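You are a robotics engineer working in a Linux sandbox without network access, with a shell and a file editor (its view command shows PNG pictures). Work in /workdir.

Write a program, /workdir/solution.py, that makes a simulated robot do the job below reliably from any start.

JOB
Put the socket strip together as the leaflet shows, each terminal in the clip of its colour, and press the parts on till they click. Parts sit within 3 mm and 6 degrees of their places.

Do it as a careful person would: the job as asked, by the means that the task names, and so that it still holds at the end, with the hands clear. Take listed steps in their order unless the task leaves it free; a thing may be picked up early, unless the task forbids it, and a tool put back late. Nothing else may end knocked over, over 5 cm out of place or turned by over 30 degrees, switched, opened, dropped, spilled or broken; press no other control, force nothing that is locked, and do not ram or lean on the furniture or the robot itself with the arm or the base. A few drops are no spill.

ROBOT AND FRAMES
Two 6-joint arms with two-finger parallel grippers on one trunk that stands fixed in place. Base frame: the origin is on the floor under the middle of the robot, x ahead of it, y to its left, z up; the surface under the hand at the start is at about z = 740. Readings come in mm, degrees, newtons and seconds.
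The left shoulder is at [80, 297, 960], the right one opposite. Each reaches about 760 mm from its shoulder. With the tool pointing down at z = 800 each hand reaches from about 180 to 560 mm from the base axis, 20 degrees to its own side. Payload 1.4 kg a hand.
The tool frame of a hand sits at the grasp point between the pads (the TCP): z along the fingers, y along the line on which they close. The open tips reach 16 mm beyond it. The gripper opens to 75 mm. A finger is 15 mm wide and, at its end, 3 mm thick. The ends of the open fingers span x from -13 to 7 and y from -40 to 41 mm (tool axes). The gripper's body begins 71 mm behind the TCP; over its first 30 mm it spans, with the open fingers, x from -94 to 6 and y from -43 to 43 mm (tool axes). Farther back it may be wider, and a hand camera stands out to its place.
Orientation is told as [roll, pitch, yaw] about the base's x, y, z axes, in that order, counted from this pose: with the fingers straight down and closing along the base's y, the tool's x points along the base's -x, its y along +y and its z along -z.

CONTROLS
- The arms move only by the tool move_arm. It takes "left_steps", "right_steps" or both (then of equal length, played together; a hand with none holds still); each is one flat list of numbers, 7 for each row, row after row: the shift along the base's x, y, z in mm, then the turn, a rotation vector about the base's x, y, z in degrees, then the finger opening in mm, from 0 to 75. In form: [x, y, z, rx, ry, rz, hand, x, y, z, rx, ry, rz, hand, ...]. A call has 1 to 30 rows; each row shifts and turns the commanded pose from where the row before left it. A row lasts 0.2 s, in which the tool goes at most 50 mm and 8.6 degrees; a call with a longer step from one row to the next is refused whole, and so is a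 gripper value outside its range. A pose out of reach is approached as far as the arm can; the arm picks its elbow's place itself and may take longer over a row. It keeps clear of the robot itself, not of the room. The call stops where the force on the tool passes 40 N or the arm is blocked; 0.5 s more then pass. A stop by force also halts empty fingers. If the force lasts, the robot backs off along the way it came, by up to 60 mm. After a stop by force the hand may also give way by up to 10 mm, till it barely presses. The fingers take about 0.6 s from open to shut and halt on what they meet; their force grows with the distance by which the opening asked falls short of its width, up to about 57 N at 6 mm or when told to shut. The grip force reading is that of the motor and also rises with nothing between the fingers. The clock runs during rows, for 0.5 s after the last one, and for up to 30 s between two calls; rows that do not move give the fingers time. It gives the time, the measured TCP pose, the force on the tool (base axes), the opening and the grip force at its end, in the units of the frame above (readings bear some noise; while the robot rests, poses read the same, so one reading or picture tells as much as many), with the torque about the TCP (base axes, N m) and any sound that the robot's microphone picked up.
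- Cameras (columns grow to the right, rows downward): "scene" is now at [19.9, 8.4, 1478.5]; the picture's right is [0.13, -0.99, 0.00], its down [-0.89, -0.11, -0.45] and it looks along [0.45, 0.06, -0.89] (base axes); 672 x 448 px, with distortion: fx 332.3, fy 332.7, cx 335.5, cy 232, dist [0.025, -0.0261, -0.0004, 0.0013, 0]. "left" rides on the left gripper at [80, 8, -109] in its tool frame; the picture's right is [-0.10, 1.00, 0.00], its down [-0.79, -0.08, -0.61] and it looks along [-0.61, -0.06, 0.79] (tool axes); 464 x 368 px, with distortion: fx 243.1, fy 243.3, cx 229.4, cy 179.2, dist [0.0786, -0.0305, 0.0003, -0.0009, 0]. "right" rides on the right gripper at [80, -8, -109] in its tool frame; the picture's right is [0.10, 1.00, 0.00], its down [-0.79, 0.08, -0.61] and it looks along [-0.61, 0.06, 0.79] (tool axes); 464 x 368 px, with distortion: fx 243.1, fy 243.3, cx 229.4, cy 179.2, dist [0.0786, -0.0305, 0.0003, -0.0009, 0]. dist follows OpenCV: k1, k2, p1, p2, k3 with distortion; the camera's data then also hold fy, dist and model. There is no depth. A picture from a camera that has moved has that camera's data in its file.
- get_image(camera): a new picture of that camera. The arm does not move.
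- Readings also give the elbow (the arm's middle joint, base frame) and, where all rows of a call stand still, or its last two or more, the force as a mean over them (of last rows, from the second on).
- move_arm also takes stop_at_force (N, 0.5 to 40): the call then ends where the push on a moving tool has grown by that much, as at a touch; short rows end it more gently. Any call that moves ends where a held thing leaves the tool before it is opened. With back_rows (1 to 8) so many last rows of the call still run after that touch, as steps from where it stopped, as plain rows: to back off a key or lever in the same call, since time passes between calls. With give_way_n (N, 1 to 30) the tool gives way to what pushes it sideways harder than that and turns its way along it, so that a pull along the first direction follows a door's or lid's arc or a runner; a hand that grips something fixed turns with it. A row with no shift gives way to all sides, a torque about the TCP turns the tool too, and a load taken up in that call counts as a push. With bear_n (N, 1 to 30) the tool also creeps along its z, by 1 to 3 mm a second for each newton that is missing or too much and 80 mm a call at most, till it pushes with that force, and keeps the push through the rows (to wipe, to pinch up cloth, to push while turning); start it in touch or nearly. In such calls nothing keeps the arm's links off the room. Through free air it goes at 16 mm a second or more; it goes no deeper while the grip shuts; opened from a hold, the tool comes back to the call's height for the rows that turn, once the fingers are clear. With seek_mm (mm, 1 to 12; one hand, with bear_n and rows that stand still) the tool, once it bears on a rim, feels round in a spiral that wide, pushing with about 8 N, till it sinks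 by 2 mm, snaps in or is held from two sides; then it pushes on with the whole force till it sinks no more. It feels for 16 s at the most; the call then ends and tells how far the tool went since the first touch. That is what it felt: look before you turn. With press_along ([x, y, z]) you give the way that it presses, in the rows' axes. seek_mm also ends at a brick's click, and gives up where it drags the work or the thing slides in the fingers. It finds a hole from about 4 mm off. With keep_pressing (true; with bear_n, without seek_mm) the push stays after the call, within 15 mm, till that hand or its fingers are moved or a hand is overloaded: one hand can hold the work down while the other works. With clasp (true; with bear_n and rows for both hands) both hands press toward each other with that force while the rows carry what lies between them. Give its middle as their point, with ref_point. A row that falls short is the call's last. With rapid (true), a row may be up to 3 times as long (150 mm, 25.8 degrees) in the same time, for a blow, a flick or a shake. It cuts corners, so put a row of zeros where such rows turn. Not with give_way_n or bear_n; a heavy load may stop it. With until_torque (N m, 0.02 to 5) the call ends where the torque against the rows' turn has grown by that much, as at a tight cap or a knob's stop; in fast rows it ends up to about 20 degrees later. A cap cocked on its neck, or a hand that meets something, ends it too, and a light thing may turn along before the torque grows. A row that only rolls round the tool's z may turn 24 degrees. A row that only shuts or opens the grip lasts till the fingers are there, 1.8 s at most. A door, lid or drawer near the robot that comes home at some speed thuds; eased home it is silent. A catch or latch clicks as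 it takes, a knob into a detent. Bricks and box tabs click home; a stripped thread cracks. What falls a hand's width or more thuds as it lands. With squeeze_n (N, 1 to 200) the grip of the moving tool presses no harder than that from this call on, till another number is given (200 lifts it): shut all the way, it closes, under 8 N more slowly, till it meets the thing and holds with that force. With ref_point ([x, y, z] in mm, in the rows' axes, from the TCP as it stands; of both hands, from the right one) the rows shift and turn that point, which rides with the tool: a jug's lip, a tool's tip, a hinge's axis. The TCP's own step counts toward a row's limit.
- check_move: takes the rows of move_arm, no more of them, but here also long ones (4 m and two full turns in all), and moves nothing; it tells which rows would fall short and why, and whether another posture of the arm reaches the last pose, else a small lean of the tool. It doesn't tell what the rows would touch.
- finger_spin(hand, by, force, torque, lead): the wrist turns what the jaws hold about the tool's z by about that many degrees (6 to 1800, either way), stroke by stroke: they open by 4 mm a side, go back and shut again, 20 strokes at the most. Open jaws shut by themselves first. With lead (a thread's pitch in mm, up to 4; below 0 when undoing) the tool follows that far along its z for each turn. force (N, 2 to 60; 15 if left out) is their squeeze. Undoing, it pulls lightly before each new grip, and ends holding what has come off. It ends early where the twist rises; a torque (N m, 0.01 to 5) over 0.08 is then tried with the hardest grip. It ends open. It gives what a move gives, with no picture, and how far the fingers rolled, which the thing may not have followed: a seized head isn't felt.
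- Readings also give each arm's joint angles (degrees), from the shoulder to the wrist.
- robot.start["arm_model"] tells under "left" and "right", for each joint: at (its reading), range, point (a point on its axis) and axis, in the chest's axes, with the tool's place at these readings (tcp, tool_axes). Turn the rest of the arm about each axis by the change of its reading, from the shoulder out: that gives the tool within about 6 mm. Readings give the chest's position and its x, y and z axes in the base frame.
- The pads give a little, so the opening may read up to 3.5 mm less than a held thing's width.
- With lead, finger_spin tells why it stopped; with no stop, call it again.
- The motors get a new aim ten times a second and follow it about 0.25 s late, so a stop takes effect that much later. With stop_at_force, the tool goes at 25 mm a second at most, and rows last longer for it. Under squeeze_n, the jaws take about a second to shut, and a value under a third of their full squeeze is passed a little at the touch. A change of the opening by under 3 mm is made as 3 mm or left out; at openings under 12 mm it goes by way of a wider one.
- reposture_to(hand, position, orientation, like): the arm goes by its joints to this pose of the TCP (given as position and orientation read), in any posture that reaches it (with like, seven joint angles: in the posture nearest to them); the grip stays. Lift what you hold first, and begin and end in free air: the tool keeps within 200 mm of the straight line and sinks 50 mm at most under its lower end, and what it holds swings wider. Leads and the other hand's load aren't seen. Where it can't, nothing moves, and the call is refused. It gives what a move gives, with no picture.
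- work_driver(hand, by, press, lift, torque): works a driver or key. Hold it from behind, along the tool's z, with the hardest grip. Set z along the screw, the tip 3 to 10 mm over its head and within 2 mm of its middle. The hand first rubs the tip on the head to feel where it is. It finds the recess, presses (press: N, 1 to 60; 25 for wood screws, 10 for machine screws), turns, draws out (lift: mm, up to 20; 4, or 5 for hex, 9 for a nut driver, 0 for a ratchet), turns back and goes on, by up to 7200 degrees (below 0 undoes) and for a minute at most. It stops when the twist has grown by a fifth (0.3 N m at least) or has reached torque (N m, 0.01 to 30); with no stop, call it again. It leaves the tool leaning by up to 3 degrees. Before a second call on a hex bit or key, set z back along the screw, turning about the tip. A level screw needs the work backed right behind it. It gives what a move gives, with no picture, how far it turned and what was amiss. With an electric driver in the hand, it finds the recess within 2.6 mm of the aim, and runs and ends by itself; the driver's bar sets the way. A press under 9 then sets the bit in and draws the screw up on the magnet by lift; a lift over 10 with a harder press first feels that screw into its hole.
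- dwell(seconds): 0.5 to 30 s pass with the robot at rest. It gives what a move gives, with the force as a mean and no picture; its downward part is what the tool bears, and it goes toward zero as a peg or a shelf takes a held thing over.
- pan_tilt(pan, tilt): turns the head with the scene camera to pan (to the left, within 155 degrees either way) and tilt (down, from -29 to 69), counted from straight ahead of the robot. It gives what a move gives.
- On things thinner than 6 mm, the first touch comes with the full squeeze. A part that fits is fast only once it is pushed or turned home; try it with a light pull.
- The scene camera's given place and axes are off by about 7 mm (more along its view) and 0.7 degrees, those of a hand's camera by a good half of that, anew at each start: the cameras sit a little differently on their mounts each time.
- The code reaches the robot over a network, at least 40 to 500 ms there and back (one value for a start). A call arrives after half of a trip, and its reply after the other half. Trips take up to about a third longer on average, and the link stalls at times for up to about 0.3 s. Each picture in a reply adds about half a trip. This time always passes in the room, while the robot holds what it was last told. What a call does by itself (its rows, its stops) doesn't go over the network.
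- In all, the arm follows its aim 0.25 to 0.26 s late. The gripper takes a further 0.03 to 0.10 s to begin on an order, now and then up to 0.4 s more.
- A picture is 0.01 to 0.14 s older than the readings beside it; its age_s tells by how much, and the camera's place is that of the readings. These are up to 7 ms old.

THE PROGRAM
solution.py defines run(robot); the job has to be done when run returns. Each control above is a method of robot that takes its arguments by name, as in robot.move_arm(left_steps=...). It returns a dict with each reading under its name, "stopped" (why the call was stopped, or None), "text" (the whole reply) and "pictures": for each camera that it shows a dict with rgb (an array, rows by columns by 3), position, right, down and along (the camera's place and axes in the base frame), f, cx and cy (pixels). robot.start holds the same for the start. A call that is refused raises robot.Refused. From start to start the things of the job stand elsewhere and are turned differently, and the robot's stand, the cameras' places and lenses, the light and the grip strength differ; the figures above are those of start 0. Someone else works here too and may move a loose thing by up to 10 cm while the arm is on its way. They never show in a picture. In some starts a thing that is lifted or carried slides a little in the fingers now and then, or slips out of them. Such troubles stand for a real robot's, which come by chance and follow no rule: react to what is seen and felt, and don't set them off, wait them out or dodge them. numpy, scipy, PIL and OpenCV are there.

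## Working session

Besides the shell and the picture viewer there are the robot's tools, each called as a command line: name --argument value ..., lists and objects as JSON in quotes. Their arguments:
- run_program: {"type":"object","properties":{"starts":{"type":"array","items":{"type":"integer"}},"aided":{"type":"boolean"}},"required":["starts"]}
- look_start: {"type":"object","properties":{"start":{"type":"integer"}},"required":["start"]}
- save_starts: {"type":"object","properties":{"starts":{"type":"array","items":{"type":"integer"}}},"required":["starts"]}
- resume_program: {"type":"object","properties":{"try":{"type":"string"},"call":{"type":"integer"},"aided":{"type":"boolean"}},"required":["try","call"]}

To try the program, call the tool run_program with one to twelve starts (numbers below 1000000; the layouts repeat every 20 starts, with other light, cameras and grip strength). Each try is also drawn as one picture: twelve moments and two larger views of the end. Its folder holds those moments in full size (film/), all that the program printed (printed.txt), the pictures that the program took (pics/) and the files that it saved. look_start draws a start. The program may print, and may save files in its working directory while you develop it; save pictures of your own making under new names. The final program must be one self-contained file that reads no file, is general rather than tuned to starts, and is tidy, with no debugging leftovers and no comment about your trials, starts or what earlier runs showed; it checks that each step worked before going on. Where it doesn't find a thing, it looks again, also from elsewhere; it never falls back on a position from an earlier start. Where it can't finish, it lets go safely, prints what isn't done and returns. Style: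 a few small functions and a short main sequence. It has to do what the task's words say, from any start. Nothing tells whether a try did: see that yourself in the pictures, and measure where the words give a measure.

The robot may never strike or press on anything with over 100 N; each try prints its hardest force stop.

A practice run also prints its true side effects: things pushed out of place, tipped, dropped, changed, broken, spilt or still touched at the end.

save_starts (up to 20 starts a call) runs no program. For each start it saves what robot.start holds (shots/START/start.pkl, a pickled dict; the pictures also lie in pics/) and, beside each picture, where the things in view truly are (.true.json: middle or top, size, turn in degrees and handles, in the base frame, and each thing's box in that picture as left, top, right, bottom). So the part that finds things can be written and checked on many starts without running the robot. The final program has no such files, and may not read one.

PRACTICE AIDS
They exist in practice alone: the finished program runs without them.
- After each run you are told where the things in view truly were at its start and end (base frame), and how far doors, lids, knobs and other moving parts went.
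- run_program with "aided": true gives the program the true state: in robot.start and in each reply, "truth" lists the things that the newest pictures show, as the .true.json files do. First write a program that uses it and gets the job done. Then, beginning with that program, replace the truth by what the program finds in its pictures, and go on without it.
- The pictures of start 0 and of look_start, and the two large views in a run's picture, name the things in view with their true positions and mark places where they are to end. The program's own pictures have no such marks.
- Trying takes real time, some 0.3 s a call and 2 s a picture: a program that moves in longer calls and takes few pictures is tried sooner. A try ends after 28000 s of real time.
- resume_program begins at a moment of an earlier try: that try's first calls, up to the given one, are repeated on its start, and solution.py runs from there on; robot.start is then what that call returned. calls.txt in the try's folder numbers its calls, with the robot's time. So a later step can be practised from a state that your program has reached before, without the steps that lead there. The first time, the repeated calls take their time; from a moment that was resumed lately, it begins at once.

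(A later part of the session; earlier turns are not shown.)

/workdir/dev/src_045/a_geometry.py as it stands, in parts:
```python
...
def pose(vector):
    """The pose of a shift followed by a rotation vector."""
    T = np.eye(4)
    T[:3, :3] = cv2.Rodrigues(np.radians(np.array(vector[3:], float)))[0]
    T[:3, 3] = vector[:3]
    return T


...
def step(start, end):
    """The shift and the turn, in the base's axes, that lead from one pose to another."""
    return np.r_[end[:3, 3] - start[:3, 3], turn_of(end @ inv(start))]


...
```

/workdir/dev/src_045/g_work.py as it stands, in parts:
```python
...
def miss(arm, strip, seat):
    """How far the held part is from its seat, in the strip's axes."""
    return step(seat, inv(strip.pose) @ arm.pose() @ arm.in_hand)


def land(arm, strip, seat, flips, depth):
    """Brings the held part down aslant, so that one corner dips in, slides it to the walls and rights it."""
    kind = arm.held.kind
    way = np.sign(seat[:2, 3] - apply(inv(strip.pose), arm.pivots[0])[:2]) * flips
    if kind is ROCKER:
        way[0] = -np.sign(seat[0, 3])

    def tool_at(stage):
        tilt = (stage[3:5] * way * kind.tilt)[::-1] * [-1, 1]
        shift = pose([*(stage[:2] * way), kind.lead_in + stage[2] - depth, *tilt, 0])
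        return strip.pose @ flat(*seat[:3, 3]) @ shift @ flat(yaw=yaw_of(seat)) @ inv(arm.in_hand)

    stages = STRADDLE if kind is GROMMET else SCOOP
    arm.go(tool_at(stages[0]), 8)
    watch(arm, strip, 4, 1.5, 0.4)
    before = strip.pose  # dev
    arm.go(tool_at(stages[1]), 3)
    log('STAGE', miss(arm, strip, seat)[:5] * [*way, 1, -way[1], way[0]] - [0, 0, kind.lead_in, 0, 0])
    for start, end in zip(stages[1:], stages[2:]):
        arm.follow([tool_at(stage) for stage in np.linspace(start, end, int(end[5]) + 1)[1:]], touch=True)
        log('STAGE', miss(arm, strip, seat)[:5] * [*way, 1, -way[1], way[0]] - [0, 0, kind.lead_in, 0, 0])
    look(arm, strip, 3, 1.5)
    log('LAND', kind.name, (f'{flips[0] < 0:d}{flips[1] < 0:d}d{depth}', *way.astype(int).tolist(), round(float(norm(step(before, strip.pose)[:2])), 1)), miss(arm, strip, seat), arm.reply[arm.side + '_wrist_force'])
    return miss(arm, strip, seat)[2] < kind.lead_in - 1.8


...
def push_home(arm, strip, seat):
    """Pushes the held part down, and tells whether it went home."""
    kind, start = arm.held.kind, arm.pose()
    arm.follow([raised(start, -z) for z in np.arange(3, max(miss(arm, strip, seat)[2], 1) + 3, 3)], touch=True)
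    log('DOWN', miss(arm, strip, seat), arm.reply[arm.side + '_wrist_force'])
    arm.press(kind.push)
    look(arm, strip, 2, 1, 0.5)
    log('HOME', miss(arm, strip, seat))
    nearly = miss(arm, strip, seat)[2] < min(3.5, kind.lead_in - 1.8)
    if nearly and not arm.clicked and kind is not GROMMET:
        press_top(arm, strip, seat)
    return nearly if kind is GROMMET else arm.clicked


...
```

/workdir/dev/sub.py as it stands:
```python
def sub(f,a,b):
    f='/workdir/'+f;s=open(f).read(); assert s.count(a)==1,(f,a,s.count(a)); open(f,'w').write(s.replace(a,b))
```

```bash
cd /workdir && cat src/a_geometry.py src/b_shapes.py src/e_arm.py
```

```text
"""Assembles the socket strip.

Every part is a model of boxes that is fitted to the edges in the pictures. The
fits also correct the arms' readings, so each grasp and each insertion is aimed by sight.
Lengths are in mm, angles in degrees, poses are 4 x 4 matrices.
"""
import itertools
from contextlib import suppress

import cv2
import numpy as np
from numpy.linalg import inv, norm
from scipy.signal import fftconvolve
from scipy.spatial.transform import Rotation


class Mishap(Exception):
    """A step did not work; the robot looks again and starts that step anew."""


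class Turned(Mishap):
    """A part lies at another angle than the plan took for granted."""


# ---------------------------------------------------------------- poses

DOWN = np.diag([-1.0, 1.0, -1.0, 1.0])


def pose(vector):
    """The pose of a shift followed by a rotation vector."""
    T = np.eye(4)
    T[:3, :3] = cv2.Rodrigues(np.radians(np.array(vector[3:], float)))[0]
    T[:3, 3] = vector[:3]
    return T


def flat(x=0, y=0, z=0, yaw=0):
    return pose([x, y, z, 0, 0, yaw])


def raised(T, height):
    return flat(z=height) @ T


def at_height(T, height):
    return raised(T, height - T[2, 3])


def hand_pose(place, lean):
    """The tool at a place, its fingers leaning forward along the place's x."""
    return place @ pose([0, 0, 0, 0, -lean, 0]) @ DOWN


def turn_of(T):
    return Rotation.from_matrix(T[:3, :3]).as_rotvec(degrees=True)


def yaw_of(T):
    return np.degrees(np.arctan2(-T[0, 1], T[1, 1]))


def wrap(angle, period=360):
    return (angle + period / 2) % period - period / 2


def step(start, end):
    """The shift and the turn, in the base's axes, that lead from one pose to another."""
    return np.r_[end[:3, 3] - start[:3, 3], turn_of(end @ inv(start))]


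def apply(T, points):
    return points @ T[:3, :3].T + T[:3, 3]


def unit(vectors):
    return vectors / (norm(vectors, axis=-1, keepdims=True) + 1e-9)


def pose_from_angles(position, angles):
    T = flat(*position)
    T[:3, :3] = Rotation.from_euler('xyz', angles, degrees=True).as_matrix()
    return T @ DOWN


def angles_of(T):
    return Rotation.from_matrix((T @ DOWN)[:3, :3]).as_euler('xyz', degrees=True)


# ---------------------------------------------------------------- the parts' shapes
# A shape's x runs along the strip, and its origin is the middle of its underside.

WHITE, BLACK, GREY, SHADED = (240, 237, 230), (35, 35, 38), (110, 112, 128), (110, 106, 100)
RED, ORANGE = (190, 45, 40), (240, 140, 50)
BROWN, GREEN, BLUE = (130, 75, 45), (75, 135, 50), (60, 95, 175)
TABLE, TRAY, EITHER = (110, 108, 105), (78, 110, 92), (100, 109, 101)
CLIPS = {BROWN: -50, GREEN: 0, BLUE: 50}
TABLE_TOP, TRAY_FLOOR = 740, 744


class Shape:
    """Coloured boxes, with points along their edges."""

    def __init__(self, boxes):
        self.boxes = np.array(boxes, np.float32).reshape(-1, 3, 3)
        points, along = [], []
        for (low, high, _), axis, u, v in itertools.product(self.boxes, range(3), (0, 1), (0, 1)):
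            count = max(1, int(round((high - low)[axis] ** 0.8 / 1.3)))
            for t in (np.arange(count) + 0.5) / count:
                points.append(low + np.roll([t, u, v], axis) * (high - low))
                along.append(np.eye(3)[axis])
        self.points, self.along = np.array(points), np.array(along)
        self.size = self.boxes[:, 1].max(0) - self.boxes[:, 0].min(0)


def box(x, y, length, width, bottom, top, colour):
    return [[(x - length / 2, y - width / 2, bottom), (x + length / 2, y + width / 2, top), colour]]


def pair(x, y, *rest):
    return box(x, y, *rest) + box(-x, -y, *rest)


def housing_boxes():
    boxes = box(0, 0, 184, 53, 0, 3, SHADED) + pair(0, 28, 190, 3, 0, 38, WHITE) + pair(93.5, 0, 3, 18, 0, 16, WHITE)
    boxes += pair(93.5, 17.75, 3, 17.5, 0, 38, WHITE) + pair(93.5, -17.75, 3, 17.5, 0, 38, WHITE)
    for colour, x in CLIPS.items():
        dim = 0.7 * np.array(colour)
        boxes += box(x, 0, 18.8, 28.8, 0, 3.3, dim)
        for side in (-1, 1):
            boxes += box(x, side * 15.35, 22.6, 1.9, 3, 8.5, dim) + box(x + side * 10.35, 0, 1.9, 28.8, 3, 8.5, dim)
    return boxes


def ladder(window, bottom, top, colour):
    """A frame with three square windows."""
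    rail, end = 29.5 - window / 2, 41 - window / 2
    return (pair(0, 29.5 - rail / 2, 190, rail, bottom, top, colour)
            + pair(27, 0, 54 - window, window, bottom, top, colour)
            + pair(95 - end / 2, 0, end, window, bottom, top, colour))


class Kind:
    """A kind of thing: its shape, how it is held and where it goes."""

    def __init__(self, name, boxes, hold, seats=(), height=0, lead_in=0, tilt=(4, 4), push=20, turn=0, bar=0):
        self.name, self.shape = name, Shape(boxes)
        self.hold, self.turn, self.bar = hold, turn, bar    # the pads' height, their turn, a frame's crossbar
        self.seats = [flat(x, 0, height) for x in seats]
        self.lead_in = lead_in        # how far above its seat it lands when it misses
        self.tilt = np.array(tilt)    # its slant along and across the strip as it lands; below 0 if it goes over a peg
        self.push = push              # the most newtons that it is pressed with while it is held


HOUSING = Kind('housing', housing_boxes(), 28)
TERMINALS = [Kind(name + ' terminal', box(0, 0, 18, 28, 0, 16.3, colour), 14.5, [CLIPS[colour]], 4, 4.5, (7, 4.5))
             for name, colour in (('brown', BROWN), ('green', GREEN), ('blue', BLUE))]
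GROMMET = Kind('grommet', box(0, 0, 4, 17.2, 3, 24, BLACK) + pair(4, 0, 4, 26, 1.8, 24, BLACK),
               18, [-93.5, 93.5], 14, 22, (-12, 10), push=10, turn=90)
CARRIER = Kind('carrier', ladder(44, 6, 14, GREY) + pair(0, 24.6, 168, 3, 0, 6, GREY),
               16, [0], 32, 6, (1, 4), push=25, bar=10)
SOCKET = Kind('socket', box(0, 0, 43.2, 43.2, 0, 16, BLACK) + box(0, 0, 48, 48, 16, 30, WHITE), 25, [-54, 54], 30, 16)
SWITCH = Kind('switch', box(0, 0, 43.2, 43.2, 0, 16, BLACK) + box(0, 0, 48, 48, 16, 21, BLACK)
              + pair(12, 0, 8, 20, 21, 27, ORANGE), 23, [0], 30, 16, push=10)
ROCKER = Kind('rocker', box(0, 0, 22.2, 46.5, 0.35, 11.55, RED), 11, [-12, 12], 51, 6, (-9, -5))
COVER = Kind('cover', ladder(49, 0, 12, WHITE), 11, [0], 46, 14.5, (-3, -4), push=25, bar=5)
LEAFLET = TERMINALS + [GROMMET, CARRIER, SOCKET, SWITCH, ROCKER, COVER]

# A grommet that lies on its face, with its foot toward x, and how it is set down so that it rocks upright.
TOPPLED = Kind('toppled grommet', box(0, 0, 23, 26, 0, 4, BLACK) + box(0, 0, 20, 17.2, 4, 8, BLACK)
               + box(0, 0, 23, 26, 8, 12, BLACK), 11)
STANDING = pose([-6, 0, 11.5, 0, 80, 0])

# What shows how a square part is turned: a socket's holes, and the groove that a grommet has on all sides but its top.
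PIN_HOLES = np.array([[(x, y, 17.7) for x in (-10.5, -9.5, -8.5, 8.5, 9.5, 10.5)] for y in (-1, 0, 1)])
GROOVE = np.array([[(-11.5, y, z) for y in range(-6, 7, 2)] for z in (3, 9, 5, 6, 7)])

# The housing as it looks once the carrier shades its inside.
CLOSED = Shape(box(0, 0, 190, 59, 0, 38, WHITE) + pair(93.5, 0, 12, 26, 14, 38, BLACK)
               + ladder(44, 38, 46, GREY) + box(0, 0, 153, 45, 38, 45.5, BLACK))


class Thing:
    def __init__(self, kind, place=None):
        self.become(kind, place)
        self.askew = False    # a frame that was dropped may lie on a rim or on the housing

    def become(self, kind, place):
        self.kind, self.shape, self.pose = kind, kind.shape, place

    def ground(self):
        return EITHER if self.askew else TRAY if self.pose[2, 3] > TABLE_TOP + 2 else TABLE

    def guesses(self, *spread):
        """Poses round the supposed one."""
        return [self.pose @ pose(x) for x in np.random.default_rng().normal(size=(24, 6)) * spread]

    def add(self, kind, seat):
        boxes = kind.shape.boxes.copy()
        boxes[:, :2] += seat[:3, 3]
        self.shape = CLOSED if kind is CARRIER else Shape(np.vstack([self.shape.boxes, boxes]))


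# ---------------------------------------------------------------- the arms

JOINTS = [0, 1, 3, 4, 5, 6]
STIFFNESS = np.radians([80, 80, 80, 10, 10, 10])          # N m per degree
FRICTION = np.array([0.22, 1.35, 0.7, 0.6, 0.63, 0.56])   # how far a joint trails its aim
BACKLASH = np.array([0.19, 0, 0, 0.05, 0.1, 0.05])        # how far a link trails its motor
STILL = np.array([0.04, 0.05, 0.04, 0.08, 0.08, 0.15])    # smaller turns are not worth making
BENT = 34                                                 # with a straighter elbow the readings are too far off
CHEST, FAR = 200, 660                                     # a camera stays ahead of one x, no hand gets past the other
WIDE, TRAVEL = 75, 845                                    # the widest opening; a height clear of all parts


class Arm:
    """An arm that is aimed in true poses: it allows for friction, backlash and its readings' errors."""

    def __init__(self, robot, side):
        self.robot, self.side, self.reply = robot, side, robot.start
        model, chest = robot.start['arm_model'][side], np.array(robot.start['chest position'])
        self.axes = unit(np.array(model['axis'])[JOINTS])
        self.pivots = np.array(model['point'])[JOINTS] + chest
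        self.zero, self.limits = np.array(model['at'])[JOINTS], np.array(model['range'])[JOINTS]
        self.limits[2, 0] = BENT
        self.tool = self.pose_read()
        self.mount = inv(self.tool) @ Picture(robot.start['pictures'][side]).pose
        self.motors = self.links = self.aim = self.seen_at = self.zero
        self.origin, self.bias, self.bias_cov = np.eye(4), np.zeros(6), np.diag([1, 2.5, 2.5, 3, 2, 2.0]) ** 2
        self.friction, self.way = FRICTION, np.zeros(6)
        self.opening, self.held, self.in_hand = WIDE, None, None
        self.calibrated = self.parked = self.clicked = False

    def pose_read(self):
        return pose_from_angles(self.reply[self.side + '_position'], self.reply[self.side + '_orientation'])

    def width(self):
        return self.reply[self.side + '_gripper_width']

    def force(self):
        return norm(self.reply[self.side + '_wrist_force'])

    def forward(self, joints):
        """The tool's pose, and its shift and turn per degree of each joint."""
        T, axes, pivots = np.eye(4), [], []
        for axis, pivot, angle in zip(self.axes, self.pivots, joints - self.zero):
            axes.append(T[:3, :3] @ axis)
            pivots.append(apply(T, pivot))
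            turn = pose([0, 0, 0, *(axis * angle)])
            turn[:3, 3] = pivot - apply(turn, pivot)
            T = T @ turn
        T = T @ self.tool
        return T, np.hstack([np.radians(np.cross(axes, T[:3, 3] - pivots)), axes]).T

    def pose(self, correction=0):
        return self.origin @ self.forward(self.links + self.bias + correction)[0]

    def heading(self, place):
        return np.degrees(np.arctan2(*(place[:2] - self.pivots[0, :2])[::-1]))

    def solve(self, goal, margin=2):
        """The joint angles that come nearest to a true pose, and whether they reach it."""
        goal = inv(self.origin) @ goal
        outward = self.heading(goal[:3, 3])
        joints = np.array([outward, 30, 70, 75, 90, wrap(angles_of(goal)[2] - outward)])
        joints[[0, 5]] *= np.sign(self.axes[[0, 5], 2])
        low, high = self.limits.T + [[margin], [-margin]]
        for _ in range(14):
            T, slopes = self.forward(joints + self.bias)
            error = step(T, goal)
            move = np.linalg.solve(slopes, error)
            move = np.linalg.lstsq(slopes * np.where(move > 0, joints < high, joints > low), error, rcond=None)[0]
            if norm(move) < 0.002:
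                break
            joints = np.clip(joints + move / max(1, abs(move).max() / 25), low, high)
        return joints, norm(error) < 0.1

    def trail(self, joints):
        """How far each joint trails its aim; the shoulder's friction grows with the reach."""
        reach = np.degrees(abs(self.forward(joints)[1][2, 1]))
        return self.friction * [1, 0.25 + reach / 580, 1, 1, 1, 1]

    def send(self, aims, rest=2):
        """Leads the commanded joint angles through the aims and takes the new readings."""
        rows, poses = [], [self.forward(aim)[0] for aim in [self.aim] + aims]
        for row in map(step, poses, poses[1:]):
            count = int(max(norm(row[:3]) / 49, norm(row[3:]) / 8.5)) + 1
            rows += [row / count] * count
        rows += [np.zeros(6)] * rest
        self.aim, self.parked, width = aims[-1] if aims else self.aim, False, self.width()
        for first in range(0, len(rows), 30):
            numbers = [float(number) for row in rows[first:first + 30] for number in (*row, self.opening)]
            self.reply = self.robot.move_arm(**{self.side + '_steps': numbers})
            sound = str(self.reply.get('heard'))
            self.clicked = sound.rfind('snap') > sound.rfind('pop') or self.clicked and 'pop' not in sound
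            log('!!', self.reply.get('heard'), self.reply['stopped']) if self.reply.get('heard') or self.reply['stopped'] else 0
            if self.reply['stopped']:
                break
        coarse = np.array(self.reply[self.side + '_joint angles'])[JOINTS]
        T, slopes = self.forward(coarse)
        self.motors = coarse + np.clip(np.linalg.solve(slopes, step(T, self.pose_read())), -0.3, 0.3)
        self.links = np.clip(self.links, self.motors - BACKLASH, self.motors + BACKLASH)
        adrift = abs(self.aim - self.motors)[1:3].max() > 4 and self.force() < 8
        if adrift or self.reply['stopped'] or 'out of reach' in self.reply['text']:
            log('!! resync', self.aim - self.motors)
            self.aim = self.motors    # the robot has given up its aim
        if self.held and self.width() < width - 3:
            thing, self.held = self.held, None
            thing.pose, thing.askew = at_height(self.pose() @ self.in_hand, thing.pose[2, 3]), thing.kind.bar > 0
            raise Mishap('it slipped out of the fingers')

    def follow(self, poses, touch=False):
        """Moves the tool through true poses, first taking up each joint's friction where it turns round."""
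        links, way, aims = self.links, self.way, [self.aim]
        for target, _ in map(self.solve, poses):
            moves = abs(target - links) > STILL
            way = np.where(moves, np.sign(target - links), way)
            lead = way * (self.trail(target) + BACKLASH)
            if len(aims) == 1 and (way != self.way).any():
                aims.append(np.where(moves, links + lead, aims[-1]))
            aims.append(np.where(moves, target + lead, aims[-1]))
            links = np.where(moves, target, links)
        self.way = way
        self.send(aims[1:])
        lagged(self, aims, self.friction, touch, links)
        if not touch:
            if self.reply['stopped']:
                raise Mishap('the arm was stopped on its way')
            error = (self.aim - self.motors - way * self.trail(links)) * (aims[-1] != aims[0])
            self.aim = self.aim - error + 0.7 * np.clip(error, -1, 1)
            self.friction = np.clip(self.friction + 0.06 * error * way, 0.6 * FRICTION, 1.4 * FRICTION)

    def go(self, goal, pace=35, touch=False):
        """Moves straight to the goal, at so many mm a row; the wrist turns the way that its range allows."""
        ends = np.array([np.r_[T[:3, 3], angles_of(T)] for T in (self.pose(), goal)])
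        for end in ends:
            end[5] = self.heading(end) + wrap(end[5] - self.heading(end))
        way = ends[1] - ends[0]
        count = int(max(norm(way[:3]) / pace, norm(way[3:]) / 7.5)) + 1
        self.follow([pose_from_angles(at[:3], at[3:]) for at in np.linspace(*ends, count + 1)[1:]], touch)

    def travel(self, goal):
        """Rises, crosses over at the goal's height and arrives there."""
        if goal[2, 3] > self.pose()[2, 3] + 5:
            self.go(at_height(self.pose(), min(goal[2, 3], TRAVEL)), 15)
        self.go(goal)

    def park(self):
        """Leaves the bench to the other arm and to the scene camera."""
        if not self.parked:
            self.travel(hand_pose(flat(240, 470 * np.sign(self.pivots[0, 1]), 950), 0))
            self.parked = True

    def bear(self, force):
        """Bears straight down on what the tool touches, with about so many newtons."""
        lead = -force * np.degrees(self.forward(self.links + self.bias)[1][2]) / 1000 / STIFFNESS
        self.way = np.sign(lead) * (abs(lead) > 1)
        self.send(list(np.linspace(self.aim, self.motors + lead + self.way * self.trail(self.links), 4)[1:]))

    def press(self, limit):
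        """Bears down harder and harder till something clicks or the limit is reached, and then lets up."""
        for force in range(10, limit + 1, 5):
            if not self.clicked:
                self.bear(force)
                log('BEAR', force, self.reply[self.side + '_wrist_force'], self.clicked)
        self.send([])
        self.bear(0)

    def grip(self, opening):
        self.opening = min(opening, WIDE)
        self.send([], rest=5)

    def picture(self):
        return Picture(self.robot.get_image(camera=self.side)['pictures'][self.side])
```

```bash
cd /workdir && python - <<'E'
exec(open('dev/sub.py').read())
sub('src/g_work.py','''    return step(seat, inv(strip.pose) @ arm.pose() @ arm.in_hand)

''','''    return step(seat, inv(strip.pose) @ arm.pose() @ arm.in_hand)


def within(arm, strip, seat, height):
    """Whether the held part is in line with its seat, past the rim and less than so far above it."""
    off = miss(arm, strip, seat)
    return norm(off[:2]) < 8 and -6 < off[2] < min(height, arm.held.kind.lead_in - 1.8)

''')
sub('src/g_work.py',"    return miss(arm, strip, seat)[2] < kind.lead_in - 1.8\n","    return within(arm, strip, seat, np.inf)\n")
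sub('src/g_work.py',"    nearly = miss(arm, strip, seat)[2] < min(3.5, kind.lead_in - 1.8)\n","    nearly = within(arm, strip, seat, 3.5)\n")
E
cat dev/build.sh; cat dev/x5.py | head -60; cat dev/final.py; cat dev/hd.py
```

```text
#!/bin/bash
cd /workdir; cat src/[a-y]_*.py dev/dbg.py > solution.py
if [ -n "$2" ]; then python -c "
import zlib,base64,sys
print('BLOB =',base64.b64encode(zlib.compress(open('$2','rb').read())))" >> solution.py; fi
cat dev/$1 >> solution.py; python -c "import solution"
_attempt = Bench.attempt
def attempt(self, name, action, *a):
    checkpoint(str(12 - len(self.loose)), self)
    return _attempt(self, name, action, *a)
Bench.attempt = attempt
if 'BLOB' in globals():
    def run(robot):
        bench = restore(BLOB)
        steps = [(kind.name, bench.fit, kind, seat) for kind in LEAFLET for seat in kind.seats][12 - len(bench.loose):]
        while steps and bench.attempt(*steps[0]):
            steps.pop(0)
        bench.clear()
        print('left', len(steps))
run = harness(run)
# builds the final solution.py: the sources without the development lines
import glob,re
out=[]
for f in sorted(glob.glob('/workdir/src/[a-y]_*.py')):
    for l in open(f):
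        if re.match(r'\s*(log|debug|lagged)\(',l) or l.rstrip().endswith('# dev'): continue
        out.append(l)
s=''.join(out).rstrip()+'\n'
open('/workdir/solution.py','w').write(s)
for i,l in enumerate(s.split('\n')):
    if len(l)>120: print('long',i+1,len(l))
print(len(s.split('\n')),'lines')
# hd.py runs : sounds, stops and mishaps, and the end poses against the seats
import sys,glob,pickle,collections,numpy as np
S={'brown':([-50],13),'green t':([0],13),'blue':([50],13),'grommet':([-93.5,93.5],26),'carrier':([0],39),'socket m':([-54,54],45),'switch m':([0],44),'rocker':([-12,12],57),'cover':([0],52)}
for r in sys.argv[1:]:
  for d in sorted(glob.glob(f'/workdir/runs/{r}*')):
    C=pickle.load(open(d+'/calls.pkl','rb'));H=collections.Counter(str(o.get('heard')) for _,_,_,o in C if o.get('heard'));worst=np.zeros(3);seen={}
    for n,_,_,o in C:
        T=o.get('truth') or [];h=[t for t in T if 'housing' in t['name']]
        if not h: continue
        h=h[0];a=np.radians(h['yaw']);R=np.array([[np.cos(a),np.sin(a)],[-np.sin(a),np.cos(a)]])
        for t in T:
            for k,(xs,z) in S.items():
                if k in t['name'] and 'tray' not in t['name']:
                    p=R@(np.array(t['centre'][:2])-h['centre'][:2])
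                    if abs(p[0])<105 and abs(p[1])<20:
                        x=min(xs,key=lambda x:abs(x-p[0]));seen[k,x]=np.array([np.hypot(p[0]-x,p[1]),abs(t['centre'][2]-740-z),max(abs((t['yaw']-h['yaw']+90)%180-90),t['tilt'])])
    W=np.array(list(seen.values()) or [[0,0,0]])
    print(d.split('/')[-1],dict(H),'seated',len(seen),'worst',W.max(0).round(1),[k for k,v in seen.items() if (v>[2.2,1.5,3]).any()],'Fmax',round(max(np.linalg.norm(o[s+'_wrist_force']) for _,_,_,o in C for s in('left','right') if s+'_wrist_force' in o)))
```

```bash
cd /workdir && cat src/c_vision.py src/d_find.py
```

```text
# ---------------------------------------------------------------- fitting shapes to pictures

FITS = 0.48    # the share of a shape's edges that a picture has to show


class Picture:
    def __init__(self, data):
        self.data = data
        self.rgb = data['rgb'].astype(np.float32)
        steps = np.diff(cv2.blur(self.rgb, (1, 5)), axis=1)
        self.grain = 0.5 + 2.5 * np.median(abs(steps.mean(2)))
        self.mask = np.zeros(self.rgb.shape[:2], np.uint8)
        self.pose = flat(*data['position'])
        axes = np.array([data['right'], data['down'], data['along']]).T
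        self.pose[:3, :3] = Rotation.from_matrix(axes).as_matrix()

    def project(self, points):
        """The pixels of points that are given in the camera's frame."""
        k1, k2, p1, p2, k3 = self.data['dist']
        depth = np.maximum(points[..., 2], 1)
        x, y = points[..., 0] / depth, points[..., 1] / depth
        r = np.minimum(x * x + y * y, 2.5)
        gain = 1 + r * (k1 + r * (k2 + r * k3))
        u = x * gain + 2 * p1 * x * y + p2 * (r + 2 * x * x)
        v = y * gain + 2 * p2 * x * y + p1 * (r + 2 * y * y)
        return np.stack([self.data['cx'] + self.data['f'] * u, self.data['cy'] + self.data['fy'] * v], -1)

    def shows(self, pixels):
        column, row = pixels.round().astype(int).T
        height, width = self.mask.shape
        inside = (column > 3) & (column < width - 4) & (row > 3) & (row < height - 4)
        inside[inside] = self.mask[row[inside], column[inside]] == 0
        return inside

    def normals(self, points, along):
        """Which way is across each edge in the picture, and how long a millimetre of it looks."""
        tangent = self.project(points + along) - self.project(points)
        return unit(tangent[:, ::-1] * [-1, 1]), norm(tangent, axis=1)


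def sample(image, pixels, how=cv2.INTER_LINEAR):
    return cv2.remap(image, pixels.astype(np.float32), None, how, borderMode=cv2.BORDER_REPLICATE)


def cast(rays, shapes, poses, ground):
    """Depth, colour and face (0 to 2, or 3 for the ground) that rays from the camera meet."""
    depth, colour, face = np.full(len(rays), 9.0), np.tile(ground, (len(rays), 1)) * 1.0, np.full(len(rays), 3)
    for shape, T in zip(shapes, poses):
        slope = (1 / (rays @ T[:3, :3] + 1e-7)).T.astype(np.float32)
        ends = (shape.boxes[:, :2] - inv(T)[:3, 3].astype(np.float32))[..., None] * slope
        enter, leave = np.minimum(ends[:, 0], ends[:, 1]), np.maximum(ends[:, 0], ends[:, 1]).min(1)
        reach = enter.max(1)
        reach[(reach > leave) | (reach < 0)] = 9
        hit = np.flatnonzero(reach.min(0) < depth)
        nearest = reach.argmin(0)[hit]
        depth[hit], colour[hit] = reach[nearest, hit], shape.boxes[nearest, 2]
        face[hit] = enter[nearest, :, hit].argmax(1)
    return depth, colour, face


def contrast(colours, faces):
    """The change of colour across edges that holds in any light; zero where there is none."""
    least, most = np.array([0.25, 0.25, 0.8, 0.6])[faces], np.array([0.85, 0.85, 1.3, 1.3])[faces]
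    level, hue = norm(colours, axis=2), unit(colours)
    brighter = np.maximum(level * least - (level * most)[::-1], 0)
    change = (hue[0] - hue[1]) * (level * (least + most) / 2).mean(0)[:, None]
    change += (brighter[0] - brighter[1])[:, None] * unit(hue.sum(0))
    return unit(change) * (norm(change, axis=1) > 12)[:, None]


def shape_edges(picture, shapes, poses, ground):
    """The edge points in sight: their numbers, normals, changes of colour and weights."""
    points = np.vstack([apply(T, shape.points) for shape, T in zip(shapes, poses)])
    along = np.vstack([shape.along @ T[:3, :3].T for shape, T in zip(shapes, poses)])
    index = np.flatnonzero(picture.shows(picture.project(points)) & (points[:, 2] > 0.6 * norm(points, axis=1)))
    points, along = points[index], along[index]
    aside = 0.3 * unit(np.cross(points, along))
    depths, colours, faces = map(np.array, zip(*(cast(points + s * aside, shapes, poses, ground) for s in (1, -1))))
    gap = (depths - 1) * norm(points, axis=1)
    real = (colours[0] != colours[1]).any(1) | (faces[0] != faces[1]) | (abs(gap[0] - gap[1]) > 3)
    keep = real & (gap.min(0) > -1.5)
    normal, length = picture.normals(points, along)
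    return index[keep], normal[keep], contrast(colours, faces)[keep], np.minimum(length, 1)[keep]


def find_edges(picture, pixels, normal, change, reach):
    """How far along its normal each edge lies from its pixel, and how clear it is."""
    offsets = np.arange(-reach - 1, reach + 1.1, 0.5)
    line = pixels[:, None] + normal[:, None] * offsets[:, None]
    tangent = (normal[:, ::-1] * [1, -1])[:, None]
    profile = sum(sample(picture.rgb, line + k * tangent, cv2.INTER_CUBIC) for k in range(-2, 3)) / 5
    slope, known = profile[:, 2:] - profile[:, :-2], change.any(1)
    strength = np.where(known[:, None], (slope * change[:, None]).sum(2), norm(slope, axis=2) * (reach <= 2))
    before, at, after, offsets = strength[:, :-2], strength[:, 1:-1], strength[:, 2:], offsets[2:-2]
    merit = at * (at >= before) * (at > after) * np.exp(-(offsets / reach) ** 2)
    best = np.arange(len(merit)), merit.argmax(1)
    fraction = 0.25 * (before - after)[best] / np.minimum((before - 2 * at + after)[best], -1e-3)
    grain = picture.grain * np.where(known, np.hypot(change.sum(1) / 1.8, 0.3), 1)
    clarity = np.clip((at[best] / grain - 0.8) / 4, 0, 1) * (merit[best] > 0) * np.where(known, 1, 0.3)
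    return offsets[best[1]] + np.clip(fraction, -0.5, 0.5), clarity


def linearise(picture, points_at, x, index):
    """The pixels of some edge points, and how they move with each unknown."""
    pixels = picture.project(points_at(x)[index])
    moved = [picture.project(points_at(x + 0.01 * e)[index]) for e in np.eye(len(x))]
    return pixels, (np.stack(moved, -1) - pixels[..., None]) / 0.01


def rough_search(picture, points_at, edges_at, cov):
    """Tries many values of the unknowns, ever closer round the best ones."""
    random, root = np.random.default_rng(0), np.linalg.cholesky(cov)
    best = np.zeros((1, len(cov)))
    for count, spread, width in ((3000, 1, 3), (1000, 0.4, 2.5), (700, 0.2, 2), (700, 0.08, 1.2)):
        index, normal, change, _ = edges_at(best[0])
        use = random.permutation(np.flatnonzero(change.any(1)))[:150]
        if len(use) < 5:
            break
        pixels, slopes = linearise(picture, points_at, best[0], index[use])
        trials = best[np.arange(count) % len(best)] + spread * random.normal(size=(count, len(cov))) @ root.T
        pixels = pixels + np.tensordot(trials - best[0], slopes, (1, 2))
        image = cv2.GaussianBlur(picture.rgb, (0, 0), width / 2.5)
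        across = sample(image, pixels + width * normal[use]) - sample(image, pixels - width * normal[use])
        merit = np.tanh(np.einsum('tpc,pc->tp', across, change[use]) / 40).mean(1)
        merit -= 0.002 * (np.linalg.solve(root, trials.T) ** 2).sum(0)
        best = trials[np.argsort(-merit)[:int(12 * spread) + 1]]
    return best[0]


def align(picture, points_at, edges_at, cov, rough=True):
    """Fits unknowns of mean zero and covariance cov, so that points_at(x) lies on the picture's edges.

    Returns the unknowns, their new covariance, and for each edge point the weight
    with which it was expected and with which it was found.
    """
    x = rough_search(picture, points_at, edges_at, cov) if rough else np.zeros(len(cov))
    prior = information = inv(cov)
    expected, found = np.zeros((2, len(points_at(x))))
    for reach in (5, 3, 2, 1.5):
        index, normal, change, weight = edges_at(x)
        if len(index) < 5:
            return x, cov, expected, found
        pixels, slopes = linearise(picture, points_at, x, index)
        offset, clarity = find_edges(picture, pixels, normal, change, reach)
        slopes, move = np.einsum('pk,pkx->px', normal, slopes), np.zeros(len(x))
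        for _ in range(5):
            trust = weight * clarity / (1 + ((offset - slopes @ move) * 3 / reach) ** 2)
            information = prior + slopes.T @ (slopes * trust[:, None])
            move = np.linalg.solve(information, slopes.T @ (trust * offset) - prior @ x)
        x = x + move
    expected[index] = weight * np.where(change.any(1), 1, 0.5)
    found[index] = expected[index] * (clarity > 0.2) * (abs(offset - slopes @ move) < 0.8)
    return x, inv(information), expected, found


def fit_shapes(picture, shapes, poses_at, cov, ground, rough=True):
    """Fits shapes whose poses in the camera's frame are poses_at(x); also tells how well each fits."""
    def points_at(x):
        return np.vstack([apply(T, shape.points) for shape, T in zip(shapes, poses_at(x))])

    def edges_at(x):
        return shape_edges(picture, shapes, poses_at(x), ground)

    x, cov, expected, found = align(picture, points_at, edges_at, cov, rough)
    starts = np.cumsum([0] + [len(shape.points) for shape in shapes[:-1]])
    return x, cov, np.add.reduceat(found, starts), np.add.reduceat(expected, starts)


# Corners of a finger in the tool's frame, with y counted outward from its pad.
FINGER = np.array([[6.3, 2.5, 14], [7.5, 6.5, -14.2], [7.55, 18.3, -42.9],
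                   [6.3, 0, 14], [-7.7, 0, 14], [-37.6, 0.7, -25.1], [7.5, 0, -52], [7.5, 28, -52], [-60, 10, -52]])


def finger_corners(side, opening):
    return (FINGER + [0, opening / 2, 0]) * [1, side, 1]


def mask_gripper(picture, mount, opening):
    picture.mask[270:] = 1
    for side in (-1, 1):
        outline = picture.project(apply(inv(mount), finger_corners(side, opening)))
        cv2.fillConvexPoly(picture.mask, cv2.convexHull(outline.round().astype(np.int32)), 1)
    picture.mask = cv2.dilate(picture.mask, np.ones((7, 7), np.uint8))


def fit_mount(picture, mount, opening):
    """The camera's true pose in the tool's frame, from the outline of the open fingers."""
    points, along, outward = [], [], []
    for side, (a, b, count, out) in itertools.product((-1, 1), ((0, 1, 10, 1), (1, 2, 16, 1), (3, 4, 6, -1),
                                                                (4, 5, 14, -1), (3, 0, 3, 0))):
        corners = finger_corners(side, opening)
        points += list(np.linspace(corners[a], corners[b], count + 2)[1:-1])
        along += [unit(corners[b] - corners[a])] * count
        outward += [(0, side * out, out == 0)] * count

    def points_at(x, shift=0):
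        return apply(inv(mount @ pose(x)), np.array(points) + shift)

    def edges_at(x):
        normal, _ = picture.normals(points_at(x), points_at(x, along) - points_at(x))
        way = np.sign(((picture.project(points_at(x, outward)) - picture.project(points_at(x))) * normal).sum(1))
        return np.arange(len(way)), normal * way[:, None], unit(np.ones((len(way), 3))), np.full(len(way), 4.0)

    x, _, expected, found = align(picture, points_at, edges_at, np.diag([4, 4, 6, 0.3, 0.3, 0.3]) ** 2)
    return mount @ pose(x), found.sum() / expected.sum()


# ---------------------------------------------------------------- finding things by their looks

CELL = 2.5


def grid(middle, half):
    """Points on the table round a middle."""
    x, y = (m + CELL * np.arange(-(h // CELL), h // CELL + 1) for m, h in zip(middle, half))
    return np.stack(np.meshgrid(x, y, [TABLE_TOP], indexing='ij'), -1)[:, :, 0]


def grown(mask, x, y=None):
    """The cells within so many mm of a mask."""
    size = 2 * int(x / CELL) + 1, 2 * int((y or x) / CELL) + 1
    return cv2.dilate(mask.astype(np.uint8), np.ones(size, np.uint8)) > 0


def hull(mask):
    cells = mask.astype(np.uint8)
    return cv2.fillConvexPoly(cells, cv2.convexHull(cv2.findNonZero(cells)), 1) > 0


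def span(mask):
    cells = mask.astype(np.uint8)
    return cv2.rectangle(cells, cv2.boundingRect(cells), 1, cv2.FILLED) > 0


def correlate(image, kernel):
    return fftconvolve(image, kernel[::-1, ::-1].astype(np.float32), 'same', (0, 1))


def tones(rgb):
    """Colours on a scale on which brightness counts less than hue."""
    logs = np.log(np.maximum(rgb, 0) + 25, dtype=np.float32)
    return logs - 0.8 * logs.mean(-1, keepdims=True)


class TopView:
    """A picture laid out flat on the table."""

    def __init__(self, picture, camera, middle, half):
        self.eye, self.points = camera[:3, 3], grid(middle, half)
        seen = apply(inv(camera), self.points)
        pixels = picture.project(seen)
        self.shown = picture.shows(pixels.reshape(-1, 2)).reshape(pixels.shape[:2]) & (seen[..., 2] > 0)
        self.rgb = sample(picture.rgb, pixels)
        self.blur = 0.3 + (self.eye[2] - TABLE_TOP) / picture.data['f'] / CELL

    def render(self, shape, place, ground):
        """The cells round a shape at a place, their colours, and which of them are close to it."""
        corners = apply(place, shape.points) - self.eye
        corners = self.eye[:2] + corners[:, :2] * (TABLE_TOP - self.eye[2]) / corners[:, 2:]
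        points = grid((corners.min(0) + corners.max(0)) / 2, np.ptp(corners, axis=0) / 2 + 10)
        _, colour, face = cast(points.reshape(-1, 3) - self.eye, [shape], [flat(*-self.eye) @ place], ground)
        colour, face = colour.reshape(points.shape), face.reshape(points.shape[:2])
        shadow = cv2.GaussianBlur((face < 3) * 1.0, (0, 0), 8 / CELL)
        colour *= np.choose(face, (0.5, 0.5, 1, 1 - 0.7 * shadow))[..., None]
        grey = colour.mean(2, keepdims=True).repeat(3, 2)
        hue = cv2.GaussianBlur(colour - grey, (0, 0), 1.6 * self.blur)
        return points, cv2.GaussianBlur(grey, (0, 0), self.blur) + hue, hull(grown(face < 3, 10))

    def search(self, shape, ground, yaws, allowed):
        """The best likeness of a shape among the allowed cells, and the pose that has it."""
        if not allowed.any():
            return 0, None
        window = np.ix_(*(grown(allowed, shape.size.max() / 2 + 20).any(axis) for axis in (1, 0)))
        image = tones(np.where(self.shown[..., None], self.rgb, np.median(self.rgb[allowed], 0))[window])
        image, cells, allowed = image - image.mean((0, 1)), self.points[window], allowed[window]
        power = (image ** 2).sum(2, keepdims=True)
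        shrink, best = 1 - shape.size[2] / (self.eye[2] - TABLE_TOP), (0, None)
        for yaw in yaws:
            place = flat(*cells[allowed].mean(0)[:2], TRAY_FLOOR if ground == TRAY else TABLE_TOP, yaw)
            points, rgb, close = self.render(shape, place, ground)
            template, weight = tones(rgb) - tones(rgb)[close].mean(0), close[..., None] / close.sum()
            shared = correlate(image, template * weight).sum(2)
            seen = correlate(power, weight)[..., 0] - (correlate(image, weight) ** 2).sum(2)
            likeness = allowed * 2 * shared / (seen + template[close].var(0).sum())
            if likeness.max() > best[0]:
                shift = cells.reshape(-1, 3)[likeness.argmax()] - points.mean((0, 1))
                best = likeness.max(), flat(*shift * shrink) @ place
        return best

    def trays(self):
        """The cells of the two green trays; the grey table shows the colour of the light."""
        rgb = cv2.GaussianBlur(self.rgb, (0, 0), 1) + 10
        red, green, blue = np.moveaxis(rgb / np.median(rgb[self.shown], 0), -1, 0)
        count, patches = cv2.connectedComponents(((green > 1.2 * red) & (green > blue) & self.shown).astype(np.uint8))
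        return sorted((hull(patches == patch) for patch in range(1, count)), key=np.sum)[-2:]

    def under(self, thing, margin):
        return (abs(apply(inv(thing.pose), self.points)[..., :2]) < thing.shape.size[:2] / 2 + margin).all(2)


def fallen(picture, thing):
    """The pose of a frame that lies askew near where it was dropped."""
    def fit(place):
        x, _, found, expected = fit_shapes(picture, [thing.shape], lambda x: [inv(picture.pose) @ place @ pose(x)],
                                           np.diag([14, 14, 5, 3, 4, 6]) ** 2, EITHER)
        return found[0] / (expected[0] + 3), place @ pose(x)

    thing.pose = flat(*thing.pose[:2, 3], TRAY_FLOOR + 12, yaw_of(thing.pose))
    return max(map(fit, thing.guesses(25, 25, 5, 0, 5, 14)), key=lambda find: find[0])[1]
```

```bash
cd /workdir && dev/build.sh x5.py
```

```text
(no output)
```

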